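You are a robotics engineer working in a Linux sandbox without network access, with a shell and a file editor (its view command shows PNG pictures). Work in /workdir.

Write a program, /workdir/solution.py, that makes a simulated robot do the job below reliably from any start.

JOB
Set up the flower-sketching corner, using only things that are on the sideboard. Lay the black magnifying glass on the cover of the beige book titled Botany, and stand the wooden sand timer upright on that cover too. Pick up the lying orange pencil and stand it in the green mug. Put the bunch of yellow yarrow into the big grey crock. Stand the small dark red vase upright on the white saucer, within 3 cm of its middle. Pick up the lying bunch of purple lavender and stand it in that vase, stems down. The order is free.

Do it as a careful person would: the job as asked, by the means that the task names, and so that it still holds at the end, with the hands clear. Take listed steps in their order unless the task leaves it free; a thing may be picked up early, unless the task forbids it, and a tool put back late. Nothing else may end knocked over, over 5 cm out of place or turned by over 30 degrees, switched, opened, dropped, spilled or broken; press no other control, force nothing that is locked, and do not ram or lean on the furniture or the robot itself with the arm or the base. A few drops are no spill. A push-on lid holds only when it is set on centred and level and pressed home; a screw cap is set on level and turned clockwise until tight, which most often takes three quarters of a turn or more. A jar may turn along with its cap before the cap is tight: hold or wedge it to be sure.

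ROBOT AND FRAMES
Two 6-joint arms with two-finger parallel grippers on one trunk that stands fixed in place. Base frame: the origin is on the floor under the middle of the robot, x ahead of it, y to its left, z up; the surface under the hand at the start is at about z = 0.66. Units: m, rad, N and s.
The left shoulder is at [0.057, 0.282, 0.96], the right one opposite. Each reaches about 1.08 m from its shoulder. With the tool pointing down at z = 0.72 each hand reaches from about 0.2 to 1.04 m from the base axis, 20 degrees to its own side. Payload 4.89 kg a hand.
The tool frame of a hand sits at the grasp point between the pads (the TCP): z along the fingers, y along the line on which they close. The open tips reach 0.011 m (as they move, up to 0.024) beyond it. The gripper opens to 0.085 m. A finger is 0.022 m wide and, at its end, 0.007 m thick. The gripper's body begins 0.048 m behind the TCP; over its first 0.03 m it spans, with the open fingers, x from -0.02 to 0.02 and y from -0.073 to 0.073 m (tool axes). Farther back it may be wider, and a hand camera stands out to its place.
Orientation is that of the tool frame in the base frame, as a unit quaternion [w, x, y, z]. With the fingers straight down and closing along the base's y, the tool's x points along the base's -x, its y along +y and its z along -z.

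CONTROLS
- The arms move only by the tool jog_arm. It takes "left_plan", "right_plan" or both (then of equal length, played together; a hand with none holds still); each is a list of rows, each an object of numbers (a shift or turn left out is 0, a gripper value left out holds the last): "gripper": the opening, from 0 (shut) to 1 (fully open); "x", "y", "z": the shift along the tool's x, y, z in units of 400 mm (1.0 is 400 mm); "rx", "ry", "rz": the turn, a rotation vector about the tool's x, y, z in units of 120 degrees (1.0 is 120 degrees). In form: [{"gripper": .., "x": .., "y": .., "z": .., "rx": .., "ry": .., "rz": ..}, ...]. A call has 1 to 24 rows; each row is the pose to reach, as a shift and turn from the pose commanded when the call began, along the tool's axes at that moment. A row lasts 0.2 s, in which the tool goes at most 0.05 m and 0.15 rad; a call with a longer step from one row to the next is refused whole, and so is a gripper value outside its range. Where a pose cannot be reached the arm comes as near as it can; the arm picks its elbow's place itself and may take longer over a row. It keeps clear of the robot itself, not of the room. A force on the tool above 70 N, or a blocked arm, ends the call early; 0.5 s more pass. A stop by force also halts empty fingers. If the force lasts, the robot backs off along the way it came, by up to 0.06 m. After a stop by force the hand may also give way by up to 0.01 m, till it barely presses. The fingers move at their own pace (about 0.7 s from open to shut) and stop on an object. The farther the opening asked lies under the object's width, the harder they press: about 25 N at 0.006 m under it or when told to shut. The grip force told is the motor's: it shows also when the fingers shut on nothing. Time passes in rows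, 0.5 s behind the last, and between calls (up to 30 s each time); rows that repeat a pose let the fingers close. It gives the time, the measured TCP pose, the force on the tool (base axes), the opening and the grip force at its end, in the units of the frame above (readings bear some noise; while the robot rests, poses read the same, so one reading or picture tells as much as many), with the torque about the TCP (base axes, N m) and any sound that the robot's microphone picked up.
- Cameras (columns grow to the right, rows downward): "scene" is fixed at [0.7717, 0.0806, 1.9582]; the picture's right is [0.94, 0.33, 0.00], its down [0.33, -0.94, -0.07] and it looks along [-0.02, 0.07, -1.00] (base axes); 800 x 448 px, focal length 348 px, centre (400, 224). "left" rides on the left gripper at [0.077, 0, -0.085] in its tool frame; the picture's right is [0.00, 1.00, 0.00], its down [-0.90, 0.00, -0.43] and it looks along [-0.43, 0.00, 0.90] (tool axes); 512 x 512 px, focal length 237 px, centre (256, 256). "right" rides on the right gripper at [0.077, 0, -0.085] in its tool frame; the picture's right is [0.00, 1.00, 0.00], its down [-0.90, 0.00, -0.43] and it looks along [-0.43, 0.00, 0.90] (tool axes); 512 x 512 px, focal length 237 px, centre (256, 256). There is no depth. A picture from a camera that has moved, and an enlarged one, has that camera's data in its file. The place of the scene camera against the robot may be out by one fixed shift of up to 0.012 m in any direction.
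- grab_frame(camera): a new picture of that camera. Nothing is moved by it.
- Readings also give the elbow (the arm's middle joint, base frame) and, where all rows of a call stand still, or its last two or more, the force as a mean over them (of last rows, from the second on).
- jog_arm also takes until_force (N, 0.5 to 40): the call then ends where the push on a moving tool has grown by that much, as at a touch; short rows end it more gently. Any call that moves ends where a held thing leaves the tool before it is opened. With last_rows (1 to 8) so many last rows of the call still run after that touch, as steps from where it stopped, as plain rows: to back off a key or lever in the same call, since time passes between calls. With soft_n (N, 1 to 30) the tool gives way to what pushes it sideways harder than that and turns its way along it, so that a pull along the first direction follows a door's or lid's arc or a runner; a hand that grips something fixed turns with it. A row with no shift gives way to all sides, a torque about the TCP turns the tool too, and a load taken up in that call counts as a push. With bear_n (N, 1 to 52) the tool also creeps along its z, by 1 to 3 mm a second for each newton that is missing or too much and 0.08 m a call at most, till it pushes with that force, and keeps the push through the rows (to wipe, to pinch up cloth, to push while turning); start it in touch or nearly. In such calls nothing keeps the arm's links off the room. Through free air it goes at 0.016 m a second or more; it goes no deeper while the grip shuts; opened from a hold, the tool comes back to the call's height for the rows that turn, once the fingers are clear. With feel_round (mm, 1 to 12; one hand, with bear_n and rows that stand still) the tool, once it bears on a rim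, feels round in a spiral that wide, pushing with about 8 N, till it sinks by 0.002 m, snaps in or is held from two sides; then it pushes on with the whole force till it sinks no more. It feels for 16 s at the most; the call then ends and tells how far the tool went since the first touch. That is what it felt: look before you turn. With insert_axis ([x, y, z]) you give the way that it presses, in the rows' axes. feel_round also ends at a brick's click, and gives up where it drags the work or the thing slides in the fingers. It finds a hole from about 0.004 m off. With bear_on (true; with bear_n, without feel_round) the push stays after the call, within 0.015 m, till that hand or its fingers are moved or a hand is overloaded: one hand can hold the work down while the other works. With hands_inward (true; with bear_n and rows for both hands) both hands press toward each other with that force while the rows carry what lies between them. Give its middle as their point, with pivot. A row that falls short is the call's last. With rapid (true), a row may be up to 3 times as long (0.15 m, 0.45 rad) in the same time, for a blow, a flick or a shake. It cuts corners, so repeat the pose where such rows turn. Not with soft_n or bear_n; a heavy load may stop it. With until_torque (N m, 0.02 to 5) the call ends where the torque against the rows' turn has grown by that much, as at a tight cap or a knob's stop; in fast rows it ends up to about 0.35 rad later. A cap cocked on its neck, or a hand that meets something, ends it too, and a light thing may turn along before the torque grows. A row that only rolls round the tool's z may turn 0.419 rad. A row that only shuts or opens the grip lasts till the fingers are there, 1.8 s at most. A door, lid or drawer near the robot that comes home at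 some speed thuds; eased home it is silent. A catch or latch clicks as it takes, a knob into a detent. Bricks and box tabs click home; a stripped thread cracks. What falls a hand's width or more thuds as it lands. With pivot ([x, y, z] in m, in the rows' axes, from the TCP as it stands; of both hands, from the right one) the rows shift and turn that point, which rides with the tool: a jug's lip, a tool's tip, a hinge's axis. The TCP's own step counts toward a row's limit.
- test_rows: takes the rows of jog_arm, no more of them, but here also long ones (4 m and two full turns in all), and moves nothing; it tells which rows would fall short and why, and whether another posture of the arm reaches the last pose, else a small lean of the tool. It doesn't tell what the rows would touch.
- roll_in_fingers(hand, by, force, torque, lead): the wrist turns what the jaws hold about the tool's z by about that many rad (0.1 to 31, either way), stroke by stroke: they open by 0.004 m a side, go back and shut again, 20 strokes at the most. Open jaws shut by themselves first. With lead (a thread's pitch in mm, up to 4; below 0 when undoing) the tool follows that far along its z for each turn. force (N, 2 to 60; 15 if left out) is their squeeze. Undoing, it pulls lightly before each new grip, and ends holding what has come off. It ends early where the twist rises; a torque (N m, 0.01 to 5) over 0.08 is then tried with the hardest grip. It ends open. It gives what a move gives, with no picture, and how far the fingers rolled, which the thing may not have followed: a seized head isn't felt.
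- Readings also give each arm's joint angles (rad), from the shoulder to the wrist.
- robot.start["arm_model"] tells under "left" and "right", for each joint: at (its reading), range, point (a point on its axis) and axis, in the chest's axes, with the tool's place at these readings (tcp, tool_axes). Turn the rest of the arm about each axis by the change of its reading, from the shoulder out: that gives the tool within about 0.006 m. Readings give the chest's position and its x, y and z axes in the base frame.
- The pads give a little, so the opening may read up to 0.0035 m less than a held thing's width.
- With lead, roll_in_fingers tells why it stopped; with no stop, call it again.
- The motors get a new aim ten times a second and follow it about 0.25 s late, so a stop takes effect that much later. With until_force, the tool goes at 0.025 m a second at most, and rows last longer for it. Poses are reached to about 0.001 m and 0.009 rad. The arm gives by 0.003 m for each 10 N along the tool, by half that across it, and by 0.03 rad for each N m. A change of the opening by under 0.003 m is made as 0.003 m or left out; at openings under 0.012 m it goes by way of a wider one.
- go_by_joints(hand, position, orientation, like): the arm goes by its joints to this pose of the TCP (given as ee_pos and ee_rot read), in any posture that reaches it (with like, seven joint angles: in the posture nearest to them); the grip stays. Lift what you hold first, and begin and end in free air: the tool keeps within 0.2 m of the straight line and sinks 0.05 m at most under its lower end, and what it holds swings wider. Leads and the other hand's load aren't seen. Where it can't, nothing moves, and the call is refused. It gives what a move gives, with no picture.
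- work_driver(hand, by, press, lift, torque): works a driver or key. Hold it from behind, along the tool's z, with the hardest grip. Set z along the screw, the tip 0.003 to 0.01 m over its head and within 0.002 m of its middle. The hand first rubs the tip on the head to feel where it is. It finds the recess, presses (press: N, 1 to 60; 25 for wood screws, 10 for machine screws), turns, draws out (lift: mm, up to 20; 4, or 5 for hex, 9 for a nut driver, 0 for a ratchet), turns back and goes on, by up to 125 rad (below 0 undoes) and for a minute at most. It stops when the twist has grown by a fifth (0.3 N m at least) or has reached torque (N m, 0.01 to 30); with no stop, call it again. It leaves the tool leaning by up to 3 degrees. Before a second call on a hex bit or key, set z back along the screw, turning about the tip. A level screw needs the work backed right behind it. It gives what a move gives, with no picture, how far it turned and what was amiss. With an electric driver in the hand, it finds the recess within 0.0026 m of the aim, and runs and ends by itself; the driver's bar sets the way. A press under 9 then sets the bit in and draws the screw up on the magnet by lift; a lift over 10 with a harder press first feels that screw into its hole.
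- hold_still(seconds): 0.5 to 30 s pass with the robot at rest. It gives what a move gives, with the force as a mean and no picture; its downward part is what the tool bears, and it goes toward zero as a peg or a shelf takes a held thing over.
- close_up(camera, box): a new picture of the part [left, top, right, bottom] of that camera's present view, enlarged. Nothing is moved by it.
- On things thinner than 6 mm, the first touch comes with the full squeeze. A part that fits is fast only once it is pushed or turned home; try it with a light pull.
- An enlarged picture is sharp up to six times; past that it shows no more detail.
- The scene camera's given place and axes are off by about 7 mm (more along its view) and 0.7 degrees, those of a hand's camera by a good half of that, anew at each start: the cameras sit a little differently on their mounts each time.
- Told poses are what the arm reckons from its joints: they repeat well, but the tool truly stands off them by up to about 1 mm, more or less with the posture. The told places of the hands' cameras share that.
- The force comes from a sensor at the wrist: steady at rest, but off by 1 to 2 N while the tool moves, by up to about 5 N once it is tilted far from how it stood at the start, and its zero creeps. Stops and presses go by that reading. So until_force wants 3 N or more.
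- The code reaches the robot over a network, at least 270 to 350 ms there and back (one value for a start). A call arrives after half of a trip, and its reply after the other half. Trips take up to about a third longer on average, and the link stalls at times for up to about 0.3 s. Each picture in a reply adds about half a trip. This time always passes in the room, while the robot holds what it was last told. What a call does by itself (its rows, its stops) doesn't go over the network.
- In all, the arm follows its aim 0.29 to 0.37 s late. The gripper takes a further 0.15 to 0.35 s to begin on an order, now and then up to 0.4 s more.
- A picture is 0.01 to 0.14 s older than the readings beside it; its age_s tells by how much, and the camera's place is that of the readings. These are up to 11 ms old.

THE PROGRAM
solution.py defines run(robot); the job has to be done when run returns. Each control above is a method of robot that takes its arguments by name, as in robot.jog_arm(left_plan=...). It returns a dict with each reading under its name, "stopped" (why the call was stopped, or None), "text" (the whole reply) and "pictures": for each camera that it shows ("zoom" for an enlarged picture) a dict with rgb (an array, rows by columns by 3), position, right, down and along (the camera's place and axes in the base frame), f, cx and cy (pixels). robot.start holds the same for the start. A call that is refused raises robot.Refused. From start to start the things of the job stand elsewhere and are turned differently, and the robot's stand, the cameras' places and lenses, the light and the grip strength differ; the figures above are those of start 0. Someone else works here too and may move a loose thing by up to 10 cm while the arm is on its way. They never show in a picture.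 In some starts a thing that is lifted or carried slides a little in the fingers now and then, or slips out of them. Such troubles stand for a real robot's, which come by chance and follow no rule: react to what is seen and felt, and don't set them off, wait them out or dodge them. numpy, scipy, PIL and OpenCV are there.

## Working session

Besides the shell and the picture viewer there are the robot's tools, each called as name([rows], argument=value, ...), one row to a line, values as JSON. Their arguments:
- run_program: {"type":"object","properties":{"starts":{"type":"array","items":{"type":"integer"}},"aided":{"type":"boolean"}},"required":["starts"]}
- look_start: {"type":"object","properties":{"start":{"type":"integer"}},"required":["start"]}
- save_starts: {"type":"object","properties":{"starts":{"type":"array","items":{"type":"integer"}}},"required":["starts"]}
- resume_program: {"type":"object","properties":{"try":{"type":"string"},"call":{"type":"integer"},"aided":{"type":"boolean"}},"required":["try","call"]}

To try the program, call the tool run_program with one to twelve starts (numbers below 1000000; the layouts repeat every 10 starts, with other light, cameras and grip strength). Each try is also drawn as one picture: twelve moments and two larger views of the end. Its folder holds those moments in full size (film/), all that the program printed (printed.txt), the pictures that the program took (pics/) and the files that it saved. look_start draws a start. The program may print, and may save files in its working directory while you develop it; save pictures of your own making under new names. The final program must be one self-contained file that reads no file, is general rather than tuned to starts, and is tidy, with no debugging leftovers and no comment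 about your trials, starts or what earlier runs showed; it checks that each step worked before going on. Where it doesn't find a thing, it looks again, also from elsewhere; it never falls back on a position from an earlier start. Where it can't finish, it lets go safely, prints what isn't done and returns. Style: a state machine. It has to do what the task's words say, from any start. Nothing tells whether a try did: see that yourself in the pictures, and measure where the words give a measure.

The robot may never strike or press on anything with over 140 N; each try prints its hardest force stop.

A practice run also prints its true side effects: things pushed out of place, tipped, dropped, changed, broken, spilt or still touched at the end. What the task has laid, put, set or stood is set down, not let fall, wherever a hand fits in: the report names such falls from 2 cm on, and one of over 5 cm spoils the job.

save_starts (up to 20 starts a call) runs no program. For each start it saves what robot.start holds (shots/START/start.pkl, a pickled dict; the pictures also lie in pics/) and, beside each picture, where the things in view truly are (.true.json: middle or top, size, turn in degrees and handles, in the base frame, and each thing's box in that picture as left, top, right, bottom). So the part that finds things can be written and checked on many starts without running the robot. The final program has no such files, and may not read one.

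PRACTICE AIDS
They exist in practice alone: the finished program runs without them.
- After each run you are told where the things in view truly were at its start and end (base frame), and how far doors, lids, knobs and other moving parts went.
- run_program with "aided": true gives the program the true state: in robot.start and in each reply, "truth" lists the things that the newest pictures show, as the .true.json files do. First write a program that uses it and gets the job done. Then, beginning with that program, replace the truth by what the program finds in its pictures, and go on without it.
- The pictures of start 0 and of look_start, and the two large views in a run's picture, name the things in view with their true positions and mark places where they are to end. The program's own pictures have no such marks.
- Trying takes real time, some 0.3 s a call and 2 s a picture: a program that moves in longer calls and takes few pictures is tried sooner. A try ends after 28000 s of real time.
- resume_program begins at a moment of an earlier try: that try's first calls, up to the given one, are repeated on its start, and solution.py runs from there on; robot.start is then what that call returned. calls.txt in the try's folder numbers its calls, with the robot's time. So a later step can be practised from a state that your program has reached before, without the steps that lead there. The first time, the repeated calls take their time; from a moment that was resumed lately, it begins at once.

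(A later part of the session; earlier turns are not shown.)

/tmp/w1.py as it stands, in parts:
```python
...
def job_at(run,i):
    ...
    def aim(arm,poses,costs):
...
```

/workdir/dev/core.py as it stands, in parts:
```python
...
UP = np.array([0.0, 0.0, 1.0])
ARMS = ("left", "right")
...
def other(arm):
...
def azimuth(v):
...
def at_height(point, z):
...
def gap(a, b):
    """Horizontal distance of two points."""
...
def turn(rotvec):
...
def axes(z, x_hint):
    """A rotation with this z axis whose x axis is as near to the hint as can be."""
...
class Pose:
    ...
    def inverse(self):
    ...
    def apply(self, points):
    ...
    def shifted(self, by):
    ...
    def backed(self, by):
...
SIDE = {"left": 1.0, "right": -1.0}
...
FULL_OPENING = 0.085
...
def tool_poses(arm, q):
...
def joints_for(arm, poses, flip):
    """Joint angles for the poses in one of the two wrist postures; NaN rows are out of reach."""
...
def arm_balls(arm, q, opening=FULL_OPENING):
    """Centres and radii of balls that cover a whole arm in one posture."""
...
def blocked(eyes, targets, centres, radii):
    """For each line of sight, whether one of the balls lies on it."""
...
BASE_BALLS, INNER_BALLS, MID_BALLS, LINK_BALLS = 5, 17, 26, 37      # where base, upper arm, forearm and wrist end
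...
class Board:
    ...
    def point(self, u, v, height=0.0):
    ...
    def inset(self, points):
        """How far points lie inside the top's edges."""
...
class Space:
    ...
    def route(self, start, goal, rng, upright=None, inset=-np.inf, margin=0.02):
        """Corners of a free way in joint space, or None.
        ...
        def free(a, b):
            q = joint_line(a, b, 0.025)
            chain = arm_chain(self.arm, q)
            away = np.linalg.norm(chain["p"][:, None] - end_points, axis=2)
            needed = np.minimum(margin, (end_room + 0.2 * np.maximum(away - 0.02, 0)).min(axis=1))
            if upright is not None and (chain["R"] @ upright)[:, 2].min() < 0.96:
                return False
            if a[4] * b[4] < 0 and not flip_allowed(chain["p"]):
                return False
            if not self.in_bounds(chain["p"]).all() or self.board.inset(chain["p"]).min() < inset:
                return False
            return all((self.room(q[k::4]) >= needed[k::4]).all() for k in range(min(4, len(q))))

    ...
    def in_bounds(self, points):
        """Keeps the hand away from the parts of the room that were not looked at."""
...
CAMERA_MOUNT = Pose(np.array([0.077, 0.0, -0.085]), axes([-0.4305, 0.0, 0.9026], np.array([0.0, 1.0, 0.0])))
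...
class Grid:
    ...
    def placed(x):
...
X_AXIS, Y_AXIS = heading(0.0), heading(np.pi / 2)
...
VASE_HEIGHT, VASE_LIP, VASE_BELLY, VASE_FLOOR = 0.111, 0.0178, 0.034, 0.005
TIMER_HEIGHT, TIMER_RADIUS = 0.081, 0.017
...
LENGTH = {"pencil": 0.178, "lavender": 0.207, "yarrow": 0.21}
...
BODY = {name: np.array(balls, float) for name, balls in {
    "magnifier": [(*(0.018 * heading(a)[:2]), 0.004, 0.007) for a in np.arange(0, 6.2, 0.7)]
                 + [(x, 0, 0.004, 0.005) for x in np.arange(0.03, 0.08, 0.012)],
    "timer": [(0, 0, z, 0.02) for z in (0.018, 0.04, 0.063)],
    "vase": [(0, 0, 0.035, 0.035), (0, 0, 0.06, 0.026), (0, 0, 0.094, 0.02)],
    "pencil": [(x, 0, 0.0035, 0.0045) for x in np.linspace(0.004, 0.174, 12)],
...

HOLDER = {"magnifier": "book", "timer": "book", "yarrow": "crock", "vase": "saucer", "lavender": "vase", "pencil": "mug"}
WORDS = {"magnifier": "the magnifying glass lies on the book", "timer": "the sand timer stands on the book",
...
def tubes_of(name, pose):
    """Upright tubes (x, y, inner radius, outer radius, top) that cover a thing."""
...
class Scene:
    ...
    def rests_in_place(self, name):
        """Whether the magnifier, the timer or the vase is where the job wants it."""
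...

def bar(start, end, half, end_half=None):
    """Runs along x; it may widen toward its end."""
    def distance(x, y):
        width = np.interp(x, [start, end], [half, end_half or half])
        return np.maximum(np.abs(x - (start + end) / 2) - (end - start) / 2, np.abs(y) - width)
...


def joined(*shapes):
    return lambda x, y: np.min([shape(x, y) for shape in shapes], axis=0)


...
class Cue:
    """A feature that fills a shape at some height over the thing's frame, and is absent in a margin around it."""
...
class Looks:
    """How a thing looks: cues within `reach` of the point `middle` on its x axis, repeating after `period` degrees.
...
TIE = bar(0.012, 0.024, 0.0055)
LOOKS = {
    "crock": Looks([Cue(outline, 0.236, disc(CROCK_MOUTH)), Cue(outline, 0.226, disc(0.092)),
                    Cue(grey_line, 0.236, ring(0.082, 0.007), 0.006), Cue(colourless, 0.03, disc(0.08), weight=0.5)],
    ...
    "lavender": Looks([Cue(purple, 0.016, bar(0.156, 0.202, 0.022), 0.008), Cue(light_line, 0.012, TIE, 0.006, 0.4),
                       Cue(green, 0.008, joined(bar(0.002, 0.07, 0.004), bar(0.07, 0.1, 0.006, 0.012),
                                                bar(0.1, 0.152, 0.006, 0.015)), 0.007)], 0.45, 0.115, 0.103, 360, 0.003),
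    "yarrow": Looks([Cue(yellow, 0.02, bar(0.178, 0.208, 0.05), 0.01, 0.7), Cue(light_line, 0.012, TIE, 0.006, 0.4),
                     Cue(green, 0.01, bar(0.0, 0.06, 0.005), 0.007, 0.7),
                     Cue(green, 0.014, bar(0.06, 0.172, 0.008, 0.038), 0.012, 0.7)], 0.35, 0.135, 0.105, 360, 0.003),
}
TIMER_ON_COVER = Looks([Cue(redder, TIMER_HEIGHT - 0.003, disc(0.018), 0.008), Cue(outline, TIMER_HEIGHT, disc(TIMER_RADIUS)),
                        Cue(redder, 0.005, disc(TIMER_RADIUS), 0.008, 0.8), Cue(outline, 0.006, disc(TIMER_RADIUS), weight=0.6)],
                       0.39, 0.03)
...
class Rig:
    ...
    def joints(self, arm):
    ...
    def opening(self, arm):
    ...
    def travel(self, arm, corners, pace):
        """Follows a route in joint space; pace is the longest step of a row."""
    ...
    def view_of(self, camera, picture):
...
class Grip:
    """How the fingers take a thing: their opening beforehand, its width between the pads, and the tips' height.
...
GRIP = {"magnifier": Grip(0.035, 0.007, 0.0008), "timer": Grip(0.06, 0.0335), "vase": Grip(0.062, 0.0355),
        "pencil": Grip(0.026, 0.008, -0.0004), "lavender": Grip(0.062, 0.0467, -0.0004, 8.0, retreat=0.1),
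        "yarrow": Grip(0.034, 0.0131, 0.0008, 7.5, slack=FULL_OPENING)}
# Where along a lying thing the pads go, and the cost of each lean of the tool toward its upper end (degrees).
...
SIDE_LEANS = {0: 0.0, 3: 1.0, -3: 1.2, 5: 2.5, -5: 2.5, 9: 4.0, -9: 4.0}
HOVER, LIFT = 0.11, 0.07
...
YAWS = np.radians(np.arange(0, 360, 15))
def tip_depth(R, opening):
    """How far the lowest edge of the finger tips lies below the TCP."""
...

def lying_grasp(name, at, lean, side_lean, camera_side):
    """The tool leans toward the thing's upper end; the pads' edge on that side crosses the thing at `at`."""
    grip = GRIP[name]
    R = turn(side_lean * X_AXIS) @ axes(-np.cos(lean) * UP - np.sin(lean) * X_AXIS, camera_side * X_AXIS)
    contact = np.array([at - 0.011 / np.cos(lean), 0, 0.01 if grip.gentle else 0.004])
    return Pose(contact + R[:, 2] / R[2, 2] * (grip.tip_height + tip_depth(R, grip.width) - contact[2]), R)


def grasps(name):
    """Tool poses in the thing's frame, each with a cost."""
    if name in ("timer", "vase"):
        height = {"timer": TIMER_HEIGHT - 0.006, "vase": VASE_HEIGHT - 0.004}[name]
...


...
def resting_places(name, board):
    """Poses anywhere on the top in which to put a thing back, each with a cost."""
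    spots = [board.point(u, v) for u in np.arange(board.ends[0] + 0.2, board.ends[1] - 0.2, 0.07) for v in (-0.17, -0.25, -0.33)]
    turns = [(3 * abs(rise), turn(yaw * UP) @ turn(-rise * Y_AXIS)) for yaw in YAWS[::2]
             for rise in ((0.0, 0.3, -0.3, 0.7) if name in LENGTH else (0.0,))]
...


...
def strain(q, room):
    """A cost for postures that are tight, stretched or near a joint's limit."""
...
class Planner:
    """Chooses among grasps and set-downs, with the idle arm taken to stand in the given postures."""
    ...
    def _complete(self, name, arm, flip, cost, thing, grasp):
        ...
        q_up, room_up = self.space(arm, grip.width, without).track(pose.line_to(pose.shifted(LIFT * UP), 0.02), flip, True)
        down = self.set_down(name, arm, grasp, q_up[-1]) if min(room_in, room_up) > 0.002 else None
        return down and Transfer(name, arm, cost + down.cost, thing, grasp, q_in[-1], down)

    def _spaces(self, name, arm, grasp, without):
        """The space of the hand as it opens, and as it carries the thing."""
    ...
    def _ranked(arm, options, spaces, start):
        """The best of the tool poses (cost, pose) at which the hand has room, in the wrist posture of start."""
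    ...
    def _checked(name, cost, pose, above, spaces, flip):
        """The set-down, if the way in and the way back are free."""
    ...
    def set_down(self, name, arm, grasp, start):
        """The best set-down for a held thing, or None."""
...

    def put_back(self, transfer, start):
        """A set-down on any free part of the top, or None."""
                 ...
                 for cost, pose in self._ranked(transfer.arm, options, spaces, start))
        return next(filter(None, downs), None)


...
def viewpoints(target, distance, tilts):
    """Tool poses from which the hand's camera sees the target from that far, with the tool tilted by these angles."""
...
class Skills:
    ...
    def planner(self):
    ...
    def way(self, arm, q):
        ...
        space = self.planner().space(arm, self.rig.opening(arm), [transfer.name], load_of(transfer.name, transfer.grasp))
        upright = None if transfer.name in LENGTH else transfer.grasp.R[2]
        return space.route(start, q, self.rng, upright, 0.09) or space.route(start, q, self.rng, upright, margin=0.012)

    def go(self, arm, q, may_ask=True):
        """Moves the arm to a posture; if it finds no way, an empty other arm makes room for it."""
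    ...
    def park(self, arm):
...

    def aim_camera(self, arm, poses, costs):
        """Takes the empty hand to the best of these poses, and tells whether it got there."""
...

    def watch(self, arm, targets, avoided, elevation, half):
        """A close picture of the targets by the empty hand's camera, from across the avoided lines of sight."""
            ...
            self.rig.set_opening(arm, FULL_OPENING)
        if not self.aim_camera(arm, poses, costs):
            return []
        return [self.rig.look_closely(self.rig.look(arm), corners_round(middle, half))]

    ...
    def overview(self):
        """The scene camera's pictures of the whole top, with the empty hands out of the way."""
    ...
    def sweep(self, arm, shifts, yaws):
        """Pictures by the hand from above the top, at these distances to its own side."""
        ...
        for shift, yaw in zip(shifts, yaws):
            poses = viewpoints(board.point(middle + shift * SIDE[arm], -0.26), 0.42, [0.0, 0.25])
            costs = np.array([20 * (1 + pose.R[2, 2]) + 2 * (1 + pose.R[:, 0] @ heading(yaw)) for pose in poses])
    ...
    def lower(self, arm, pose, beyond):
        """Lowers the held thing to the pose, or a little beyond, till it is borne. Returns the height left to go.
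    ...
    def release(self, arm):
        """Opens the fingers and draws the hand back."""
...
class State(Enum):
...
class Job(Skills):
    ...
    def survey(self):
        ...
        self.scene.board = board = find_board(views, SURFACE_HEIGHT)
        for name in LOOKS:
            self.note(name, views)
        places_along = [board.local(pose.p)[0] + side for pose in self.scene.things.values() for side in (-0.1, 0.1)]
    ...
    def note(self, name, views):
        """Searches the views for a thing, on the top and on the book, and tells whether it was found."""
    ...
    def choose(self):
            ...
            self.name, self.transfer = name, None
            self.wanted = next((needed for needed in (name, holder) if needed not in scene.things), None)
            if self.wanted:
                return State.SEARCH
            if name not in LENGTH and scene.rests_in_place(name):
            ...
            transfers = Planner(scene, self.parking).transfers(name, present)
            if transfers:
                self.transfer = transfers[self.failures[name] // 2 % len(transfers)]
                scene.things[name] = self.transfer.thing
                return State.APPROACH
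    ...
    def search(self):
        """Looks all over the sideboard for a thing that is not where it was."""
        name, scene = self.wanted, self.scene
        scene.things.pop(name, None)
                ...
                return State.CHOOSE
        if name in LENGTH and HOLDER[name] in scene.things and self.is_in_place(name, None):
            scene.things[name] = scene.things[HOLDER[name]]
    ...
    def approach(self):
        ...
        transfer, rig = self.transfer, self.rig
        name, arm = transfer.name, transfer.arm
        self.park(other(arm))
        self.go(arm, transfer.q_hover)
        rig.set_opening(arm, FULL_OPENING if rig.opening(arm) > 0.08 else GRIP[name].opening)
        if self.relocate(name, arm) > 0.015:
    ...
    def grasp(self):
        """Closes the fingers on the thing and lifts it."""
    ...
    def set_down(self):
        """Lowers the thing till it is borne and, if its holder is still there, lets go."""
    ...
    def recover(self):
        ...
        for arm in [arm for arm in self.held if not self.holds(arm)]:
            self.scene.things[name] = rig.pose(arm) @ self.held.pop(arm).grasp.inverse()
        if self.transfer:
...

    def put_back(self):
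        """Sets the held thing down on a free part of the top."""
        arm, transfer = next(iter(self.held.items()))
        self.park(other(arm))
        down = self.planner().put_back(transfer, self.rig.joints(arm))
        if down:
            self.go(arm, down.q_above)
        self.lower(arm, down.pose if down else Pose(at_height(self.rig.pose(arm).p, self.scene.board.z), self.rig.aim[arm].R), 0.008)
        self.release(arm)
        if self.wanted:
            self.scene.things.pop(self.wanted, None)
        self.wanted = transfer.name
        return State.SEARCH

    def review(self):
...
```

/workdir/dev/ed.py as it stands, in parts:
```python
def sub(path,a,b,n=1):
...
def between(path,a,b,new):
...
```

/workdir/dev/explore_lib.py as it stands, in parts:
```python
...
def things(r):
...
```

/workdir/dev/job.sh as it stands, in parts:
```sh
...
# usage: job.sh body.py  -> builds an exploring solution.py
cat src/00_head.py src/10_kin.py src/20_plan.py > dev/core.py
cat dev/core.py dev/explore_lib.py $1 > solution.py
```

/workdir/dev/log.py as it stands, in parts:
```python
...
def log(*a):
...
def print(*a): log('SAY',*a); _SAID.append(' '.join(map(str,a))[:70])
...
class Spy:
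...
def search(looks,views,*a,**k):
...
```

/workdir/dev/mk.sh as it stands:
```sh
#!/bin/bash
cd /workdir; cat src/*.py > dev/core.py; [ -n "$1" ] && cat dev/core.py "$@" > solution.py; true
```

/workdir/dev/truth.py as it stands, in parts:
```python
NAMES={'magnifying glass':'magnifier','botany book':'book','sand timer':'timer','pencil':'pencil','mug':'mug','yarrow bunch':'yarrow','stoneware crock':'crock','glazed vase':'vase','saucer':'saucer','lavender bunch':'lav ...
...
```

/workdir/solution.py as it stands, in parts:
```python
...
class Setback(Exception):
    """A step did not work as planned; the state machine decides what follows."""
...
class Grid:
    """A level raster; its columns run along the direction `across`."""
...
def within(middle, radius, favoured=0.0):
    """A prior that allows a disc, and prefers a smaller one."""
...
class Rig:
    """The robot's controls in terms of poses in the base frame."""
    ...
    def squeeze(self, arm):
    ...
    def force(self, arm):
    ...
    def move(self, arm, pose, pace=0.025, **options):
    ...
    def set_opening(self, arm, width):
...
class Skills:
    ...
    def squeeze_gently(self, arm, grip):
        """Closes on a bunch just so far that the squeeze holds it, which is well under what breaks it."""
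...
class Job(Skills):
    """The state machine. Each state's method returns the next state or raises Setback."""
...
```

View /workdir/dev/o.png

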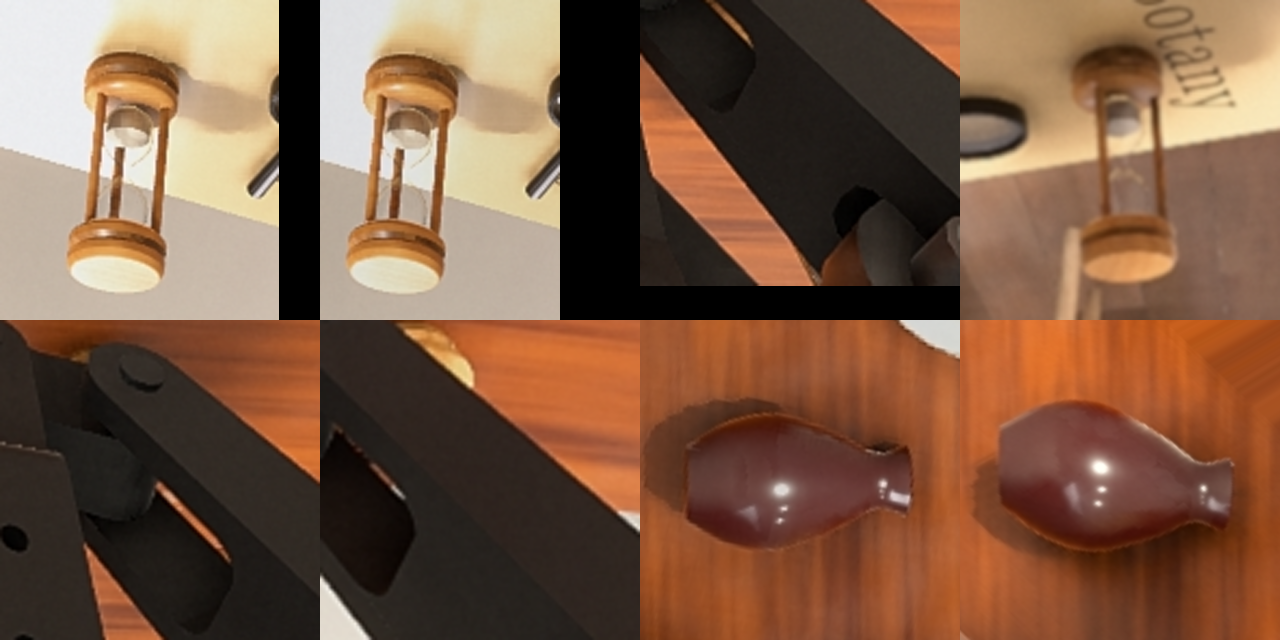

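```bash
cd /workdir; cp -r src /tmp/src_081; cat > /tmp/e.py <<'E'
exec(open('/workdir/dev/ed.py').read())
# routes may leave the bounds only right at their ends
sub('20_plan.py','''            if not self.in_bounds(chain["p"]).all() or self.board.inset(chain["p"]).min() < inset:''',
'''            if not (self.in_bounds(chain["p"]) | (away.min(axis=1) < 0.05)).all() or self.board.inset(chain["p"]).min() < inset:''')
between('65_crew.py','    def aim_camera(','    def watch(','''    def aim_camera(self, arm, poses, costs, target):
        """Takes the empty hand to the best of these poses for a look at the target, and tells whether it got there."""
        start, space = self.rig.joints(arm), self.planner().space(arm, self.rig.opening(arm))
        q = np.vstack([joints_for(arm, poses, flip) for flip in (1, -1)])
        costs = np.tile(costs, 2) + 0.15 * np.abs(q - start).sum(axis=1) + 1.5 * (q[:, 4] * start[4] < 0)
        usable = ~np.isnan(costs) & np.tile(space.in_bounds(np.array([pose.p for pose in poses])), 2)
        q, costs, room = q[usable], costs[usable], space.room(q[usable])
        goals = (q[k] for k in np.argsort(costs + strain(q, room / 2)) if room[k] > 0.025 and sees_past_itself(arm, q[k], target))
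        for goal in islice(goals, 5):
            corners = space.route(self.rig.joints(arm), goal, self.rng)
            if corners and not self.rig.travel(arm, corners, 0.042):
                return True
        return False

''')
sub('65_crew.py','self.aim_camera(arm, poses, costs):\n            return []','self.aim_camera(arm, poses, costs, middle):\n            return []')
sub('65_crew.py','''            poses = viewpoints(board.point(middle + shift * SIDE[arm], -0.26), 0.42, [0.0, 0.25])''','''            target = board.point(middle + shift * SIDE[arm], -0.26)
            poses = viewpoints(target, 0.42, [0.0, 0.25])''')
sub('65_crew.py','self.aim_camera(arm, poses, costs):\n                views','self.aim_camera(arm, poses, costs, target):\n                views')
sub('65_crew.py','upright = None if transfer.name in LENGTH else transfer.grasp.R[2]','upright = None if transfer.name in LENGTH or transfer.name in UPRIGHT else transfer.grasp.R[2]')
s=open('/workdir/src/60_grasp.py').read().rstrip('\n')+'''


def sees_past_itself(arm, q, target):
    """Whether the arm's own links leave its camera a free view of the target."""
    centres, radii = arm_balls(arm, q)
    eye = (tool_poses(arm, q)[0] @ CAMERA_MOUNT).p
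    return not blocked(eye, target, centres[:MID_BALLS], radii[:MID_BALLS] + 0.02)[0]


'''
open('/workdir/src/60_grasp.py','w').write(s)

# tipped things
sub('35_things.py','''HOLDER = {''','''# A timer or a vase that has fallen over counts as a lying thing of its own; UPRIGHT gives its standing frame in that.
TIPPED = {"timer": "tipped timer", "vase": "tipped vase"}
UPRIGHT = {"tipped timer": Pose(TIMER_RADIUS * UP, turn(np.pi / 2 * Y_AXIS)),
           "tipped vase": Pose(0.044 * UP, turn(np.radians(104) * Y_AXIS))}
BODY.update({tipped: np.column_stack([UPRIGHT[tipped].apply(BODY[name][:, :3]), BODY[name][:, 3]]) for name, tipped in TIPPED.items()})

HOLDER = {''')
between('40_find.py','def bar(start','def joined','''def profile(*corners):
    """Runs along x; the corners give its half width at rising x."""
    places, halves = zip(*corners)
    return lambda x, y: np.maximum(np.maximum(places[0] - x, x - places[-1]), np.abs(y) - np.interp(x, places, halves))


def bar(start, end, half):
    return profile((start, half), (end, half))


''')
sub('40_find.py','''joined(bar(0.002, 0.07, 0.004), bar(0.07, 0.1, 0.006, 0.012),
                                                bar(0.1, 0.152, 0.006, 0.015)), 0.007)]''','''LAVENDER_STEMS, 0.007)]''')
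sub('40_find.py','bar(0.06, 0.172, 0.008, 0.038)','profile((0.06, 0.008), (0.172, 0.038))')
sub('40_find.py','LOOKS = {\n','''LAVENDER_STEMS = joined(bar(0.002, 0.07, 0.004), profile((0.07, 0.006), (0.1, 0.012)), profile((0.1, 0.006), (0.152, 0.015)))
VASE_SIDE = profile((0.0, 0.018), (0.02, 0.03), (0.042, 0.034), (0.065, 0.028), (0.09, 0.0135), (0.108, 0.017))
TIMER_PLATES = joined(bar(0.0, 0.011, TIMER_RADIUS), bar(0.07, TIMER_HEIGHT, TIMER_RADIUS))
SAND = Cue(colourless, TIMER_RADIUS, bar(0.014, 0.027, 0.007), 0.005, 0.5)
LOOKS = {
''')
sub('40_find.py','''}
TIMER_ON_COVER''','''    "tipped vase": Looks([Cue(dark_red, 0.03, VASE_SIDE, 0.008), Cue(outline, 0.03, VASE_SIDE)], 0.4, 0.07, 0.054, 360, 0.003),
    "tipped timer": Looks([Cue(light_wood, 0.022, TIMER_PLATES, 0.005), Cue(outline, 0.02, TIMER_PLATES), SAND], 0.25, 0.052, 0.04, 360),
}
TIMER_ON_COVER''')
sub('60_grasp.py','''slack=FULL_OPENING)}''','''slack=FULL_OPENING),
        "tipped timer": Grip(0.06, 0.0335), "tipped vase": Grip(FULL_OPENING, 2 * VASE_BELLY, retreat=0.09)}''')
sub('60_grasp.py','''def grasps(name):
    """Tool poses in the thing's frame, each with a cost."""
''','''def tipped_grasps(name):
    """The timer is taken by its upper plate and the vase by its belly, with the tool leaning toward their upper end."""
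    grip, spot = GRIP[name], UPRIGHT[name].apply({"tipped timer": TIMER_HEIGHT - 0.006, "tipped vase": 0.043}[name] * UP)
    for lean, aside, side in product((45, 35, 55, 20, 5), SIDE_LEANS, (1, -1)):
        R = leaning(*np.radians([lean, aside]), side)
        back = max(max(tip_depth(R, grip.opening), tip_depth(R, grip.width)) + 0.002 - spot[2], 0.0) / -R[2, 2]
        if back < 0.015:
            yield abs(lean - 45) / 20 + SIDE_LEANS[aside], Pose(spot, R).backed(back)


def grasps(name):
    """Tool poses in the thing's frame, each with a cost."""
    if name in UPRIGHT:
        return list(tipped_grasps(name))
''')
sub('60_grasp.py','''def lying_grasp(name, at, lean, side_lean, camera_side):
    """The tool leans toward the thing's upper end; the pads' edge on that side crosses the thing at `at`."""
    grip = GRIP[name]
    R = turn(side_lean * X_AXIS) @ axes(-np.cos(lean) * UP - np.sin(lean) * X_AXIS, camera_side * X_AXIS)
''','''def leaning(lean, side_lean, camera_side):
    """The axes of a tool over a lying thing, which leans toward that thing's upper end and to its side."""
    return turn(side_lean * X_AXIS) @ axes(-np.cos(lean) * UP - np.sin(lean) * X_AXIS, camera_side * X_AXIS)


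def lying_grasp(name, at, lean, side_lean, camera_side):
    """The grasp in which the pads' edge on the side of the thing's upper end crosses it at `at`."""
    grip, R = GRIP[name], leaning(lean, side_lean, camera_side)
''')
sub('60_grasp.py','''    """Poses anywhere on the top in which to put a thing back, each with a cost."""''','''    """Poses anywhere on the top in which to put a thing back, a tipped one on its foot, each with a cost."""''')
sub('60_grasp.py','''    turns = [(3 * abs(rise), turn(yaw * UP) @ turn(-rise * Y_AXIS)) for yaw in YAWS[::2]''','''    righting = UPRIGHT[name].R.T if name in UPRIGHT else np.eye(3)
    turns = [(3 * abs(rise), turn(yaw * UP) @ turn(-rise * Y_AXIS) @ righting) for yaw in YAWS[::2]''')
sub('60_grasp.py','''        down = self.set_down(name, arm, grasp, q_up[-1]) if min(room_in, room_up) > 0.002 else None
''','''        set_down = self.put_back if name in UPRIGHT else self.set_down
        down = set_down(name, arm, grasp, q_up[-1]) if min(room_in, room_up) > 0.002 else None
''')
between('60_grasp.py','    def put_back(self, transfer','        return next(filter(None, downs)','''    def put_back(self, name, arm, grasp, start):
        """A set-down on any free part of the top, or None."""
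        spaces = self._spaces(name, arm, grasp, [])
        options = [(cost, place @ grasp) for cost, place in resting_places(name, self.scene.board)]
        downs = (self._checked(name, cost, pose, pose.shifted(LIFT * UP), spaces, np.sign(start[4]))
                 for cost, pose in self._ranked(arm, options, spaces, start))
''')
sub('60_grasp.py','Grip(0.062, 0.0467, -0.0004,','Grip(0.062, 0.0467, 0.001,')
sub('70_job.py','''        for name in LOOKS:
            self.note(name, views)''','''        for name in dict.fromkeys([*HOLDER.values(), *HOLDER]):
            self.note(name, views)''')
between('70_job.py','            self.wanted = next((needed','            if transfers:','''            kind = TIPPED[name] if TIPPED.get(name) in scene.things else name
            self.wanted = next((needed for needed in (kind, holder) if needed not in scene.things), None)
            if self.wanted:
                return State.SEARCH
            if kind == name and name not in LENGTH and scene.rests_in_place(name):
                scene.placed.add(name)
                continue
            transfers = Planner(scene, self.parking).transfers(kind, present)
''')
sub('70_job.py','scene.things[name] = self.transfer.thing','scene.things[kind] = self.transfer.thing')
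between('70_job.py','        name, scene = self.wanted, self.scene','        if name in LENGTH and HOLDER[name] in','''        name, scene = self.wanted.split()[-1], self.scene
        kinds = [name, TIPPED[name]] if name in TIPPED else [name]
        for kind in kinds:
            scene.things.pop(kind, None)
        scene.placed -= {name} | {held for held in HOLDER if HOLDER[held] == name}
        views = self.overview()
        for arm in (None, *ARMS):
            if arm:
                views += self.sweep(arm, (0.3, 0.1, -0.1), (0.3, -0.6, 1.0))
            kind = next((kind for kind in kinds if self.note(kind, views)), None)
            if kind:
                own = tubes_of(kind, scene.things[kind])
                scene.clutter = [tube for tube in scene.clutter if all(gap(tube, part) > part[3] + 0.03 for part in own)]
                return State.CHOOSE
''')
sub('70_job.py','''        name, arm = transfer.name, transfer.arm
        down = self.planner().set_down(''','''        name, arm = transfer.name, transfer.arm
        if name in UPRIGHT:
            return State.PUT_BACK
        down = self.planner().set_down(''')
sub('70_job.py','''            self.scene.things[name] = rig.pose(arm) @ self.held.pop(arm).grasp.inverse()''','''            lost = self.held.pop(arm)
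            self.scene.things[lost.name] = rig.pose(arm) @ lost.grasp.inverse()''')
between('70_job.py','    def put_back(self):','        if self.wanted:\n            self.scene.things.pop','''    def put_back(self):
        """Sets the held thing down on a free part of the top or, if it cannot get there, on what is under it."""
        rig, (arm, transfer) = self.rig, next(iter(self.held.items()))
        down = Planner(self.scene, self.parking).put_back(transfer.name, arm, transfer.grasp, rig.joints(arm))
        if down and self.failures[self.name] < 2 * self.FAILURES:
            transfer.set_down = down
            self.park(other(arm))
            self.go(arm, down.q_above)
            self.lower(arm, down.pose, 0.008)
        else:
            self.lower(arm, Pose(at_height(rig.pose(arm).p, self.scene.board.z), rig.aim[arm].R), 0.0)
        self.release(arm)
        self.park(arm)
''')
E
python3 /tmp/e.py; bash dev/mk.sh; cat dev/truth.py; cat > /tmp/w8.py <<'E'
exec(open('/tmp/w1.py').read().split("if __name__")[0])
import core
_s=core.search
def spy(*a,**k):
    f=_s(*a,**k); print(f'{f.fit:.2f}/{f.visible:.2f}',f.pose.p,round(np.degrees(azimuth(f.pose.R[:,0])))); return f
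core.search=spy
j,R=job_at('081_start149',46); V=[view_of(R[k]) for k in range(43,47)]
for n in ('tipped vase','tipped timer'): t=time.time(); print(n,j.note(n,V),time.time()-t)
j.scene.things.pop('tipped timer',None)
j.parking={a:j.rig.joints(a) for a in ARMS}; j.scene.placed={'magnifier','timer','yarrow'}
t=time.time()
for T in Planner(j.scene,j.parking).transfers('tipped vase',j.parking): print(T.arm,T.cost,T.grasp.p,T.grasp.R[:,2],T.set_down.pose.p,T.set_down.pose.R[:,2])
print(time.time()-t)
E
python3 /tmp/w8.py
```

```text
NAMES={'magnifying glass':'magnifier','botany book':'book','sand timer':'timer','pencil':'pencil','mug':'mug','yarrow bunch':'yarrow','stoneware crock':'crock','glazed vase':'vase','saucer':'saucer','lavender bunch':'lavender'}
def truth_poses(things):
    out={}
    for t in things:
        n=NAMES.get(t['name'])
        if n is None: continue
        yaw=np.radians(t['yaw']); R=turn(yaw*UP)
        if n=='mug':
            if 'top' in t: out[n]=Pose(at_height(t['top'],.66),R)
            elif n not in out: out[n]=Pose(at_height(t['centre'],.66)-.018*R[:,0],R)
            continue
        c=np.array(t['centre']); f=at_height(c,t['foot_top_z'][0])
        if n=='book': out[n]=Pose(at_height(c,.7),R)
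        elif n=='pencil': R=turn((yaw+np.pi/2)*UP); out[n]=Pose(at_height(c,.66)-.089*R[:,0],R)
        elif n in LENGTH: out[n]=Pose(at_height(c,.66)-LENGTH[n]/2*R[:,0],R)
        elif n=='magnifier': R=turn((yaw+MAGFLIP)*UP); out[n]=Pose(f-.029*R[:,0],R)
        else: out[n]=Pose(f,np.eye(3))
    return out
MAGFLIP=0
0.55/1.00 [ 0.7436 -0.0415  0.66  ] -135
tipped vase True 1.162677526473999
0.34/1.00 [ 0.8043 -0.188   0.66  ] 46
tipped timer True 3.8620097637176514
left 1.9855396073574427 [ 0.0417 -0.      0.0336] [-0.5736  0.     -0.8192] [0.4703 0.1247 0.703 ] [-0.4668  0.8085 -0.3584]
right 2.010628081149554 [ 0.0417 -0.      0.0336] [-0.5736  0.     -0.8192] [0.4139 0.068  0.703 ] [-0.8085  0.4668 -0.3584]
right 2.162273474402919 [ 0.0417 -0.      0.0336] [-0.7071  0.     -0.7071] [0.5199 0.0753 0.703 ] [ 0.      0.8572 -0.515 ]
0.9492652416229248
```

```bash
cd /workdir; python3 - <<'E' > /tmp/lay.txt
import json,glob
out=[]
for k in range(10):
    t=json.load(open(glob.glob(f'/workdir/shots/{k}/**/*scene*.true.json',recursive=True)[0])); t=t['things'] if isinstance(t,dict) else t
    out.append({x['name']:x['centre'][:2] for x in t if x['name'] in('saucer','glazed vase','sand timer','lavender bunch','botany book','stoneware crock')})
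print('LAYOUTS=',out)
E
cat /tmp/lay.txt > /tmp/x10.py; cat >> /tmp/x10.py <<'E'
def layout():
    return int(np.argmin([np.mean([gap(c,TRUTH[n]['centre']) for n,c in L.items() if n in TRUTH]) for L in LAYOUTS]))
DROPPED=set()
_sv=Job.survey
def _sv2(s):
    k=layout(); r=_sv(s); log('layout',k,'strength',s.rig.strength)
    keep=['lavender','pencil'] if k>=8 else ['timer','vase'] if k%2==0 else ['timer','lavender']
    for n in list(HOLDER):
        if n not in keep: HOLDER.pop(n)
    return r
Job.survey=_sv2
_gr=Job.grasp
def _gr2(s):
    r=_gr(s); n,arm=s.transfer.name,s.transfer.arm
    if n in TIPPED and n not in DROPPED:
        DROPPED.add(n); T=s.rig.aim[arm]
        s.rig.move(arm,Pose(T.p,T.R@turn((0.3 if n=='timer' else 0.08)*(1 if layout()%4<2 else -1)*Y_AXIS)),0.02)
        s.rig.set_opening(arm,0.06); s.rig.rest(1.0); raise Setback('dropped on purpose')
    return r
Job.grasp=_gr2
_ch=Job.choose
def _ch2(s):
    for n in DROPPED:
        if n in s.scene.things and n not in s.given_up: s.given_up.add(n); log('SAY stands',n,s.scene.things[n].p,[v for k,v in TRUTH.items() if NAMES.get(k)==n])
    return _ch(s)
Job.choose=_ch2
Job.review=lambda s: State.DONE
_fa=find_anywhere
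def find_anywhere(name,views,board,z):
    if name!='tipped timer': return _fa(name,views,board,z)
    t=TRUTH['sand timer']; c=np.array(t['centre']); log('truth timer',t)
    if abs(c[2]-z-0.017)>0.015: return None
    return search(LOOKS[name],views,Grid(c,(0.02,0.02),1),z,within(c,0.015)).pose
_run=run
def run(robot):
    if robot.start['time_s']<1: return _run(robot)
    JOB[0]=j=Job(Spy(robot)); STATE[0]='grasp'; j.rig.strength=39.8
    _rest=Rig.rest
    def rest(s,x=0.5): _rest(s,x); log('rest',s.opening('right'),s.squeeze('right'),s.force('right'))
    Rig.rest=rest
    j.squeeze_gently('right',GRIP['lavender']); j.rig.set_opening('right',0.062)
E
bash dev/mk.sh dev/truth.py dev/log.py /tmp/x10.py; python3 -c "import ast;ast.parse(open('/workdir/solution.py').read())"
```

```text
(no output)
```

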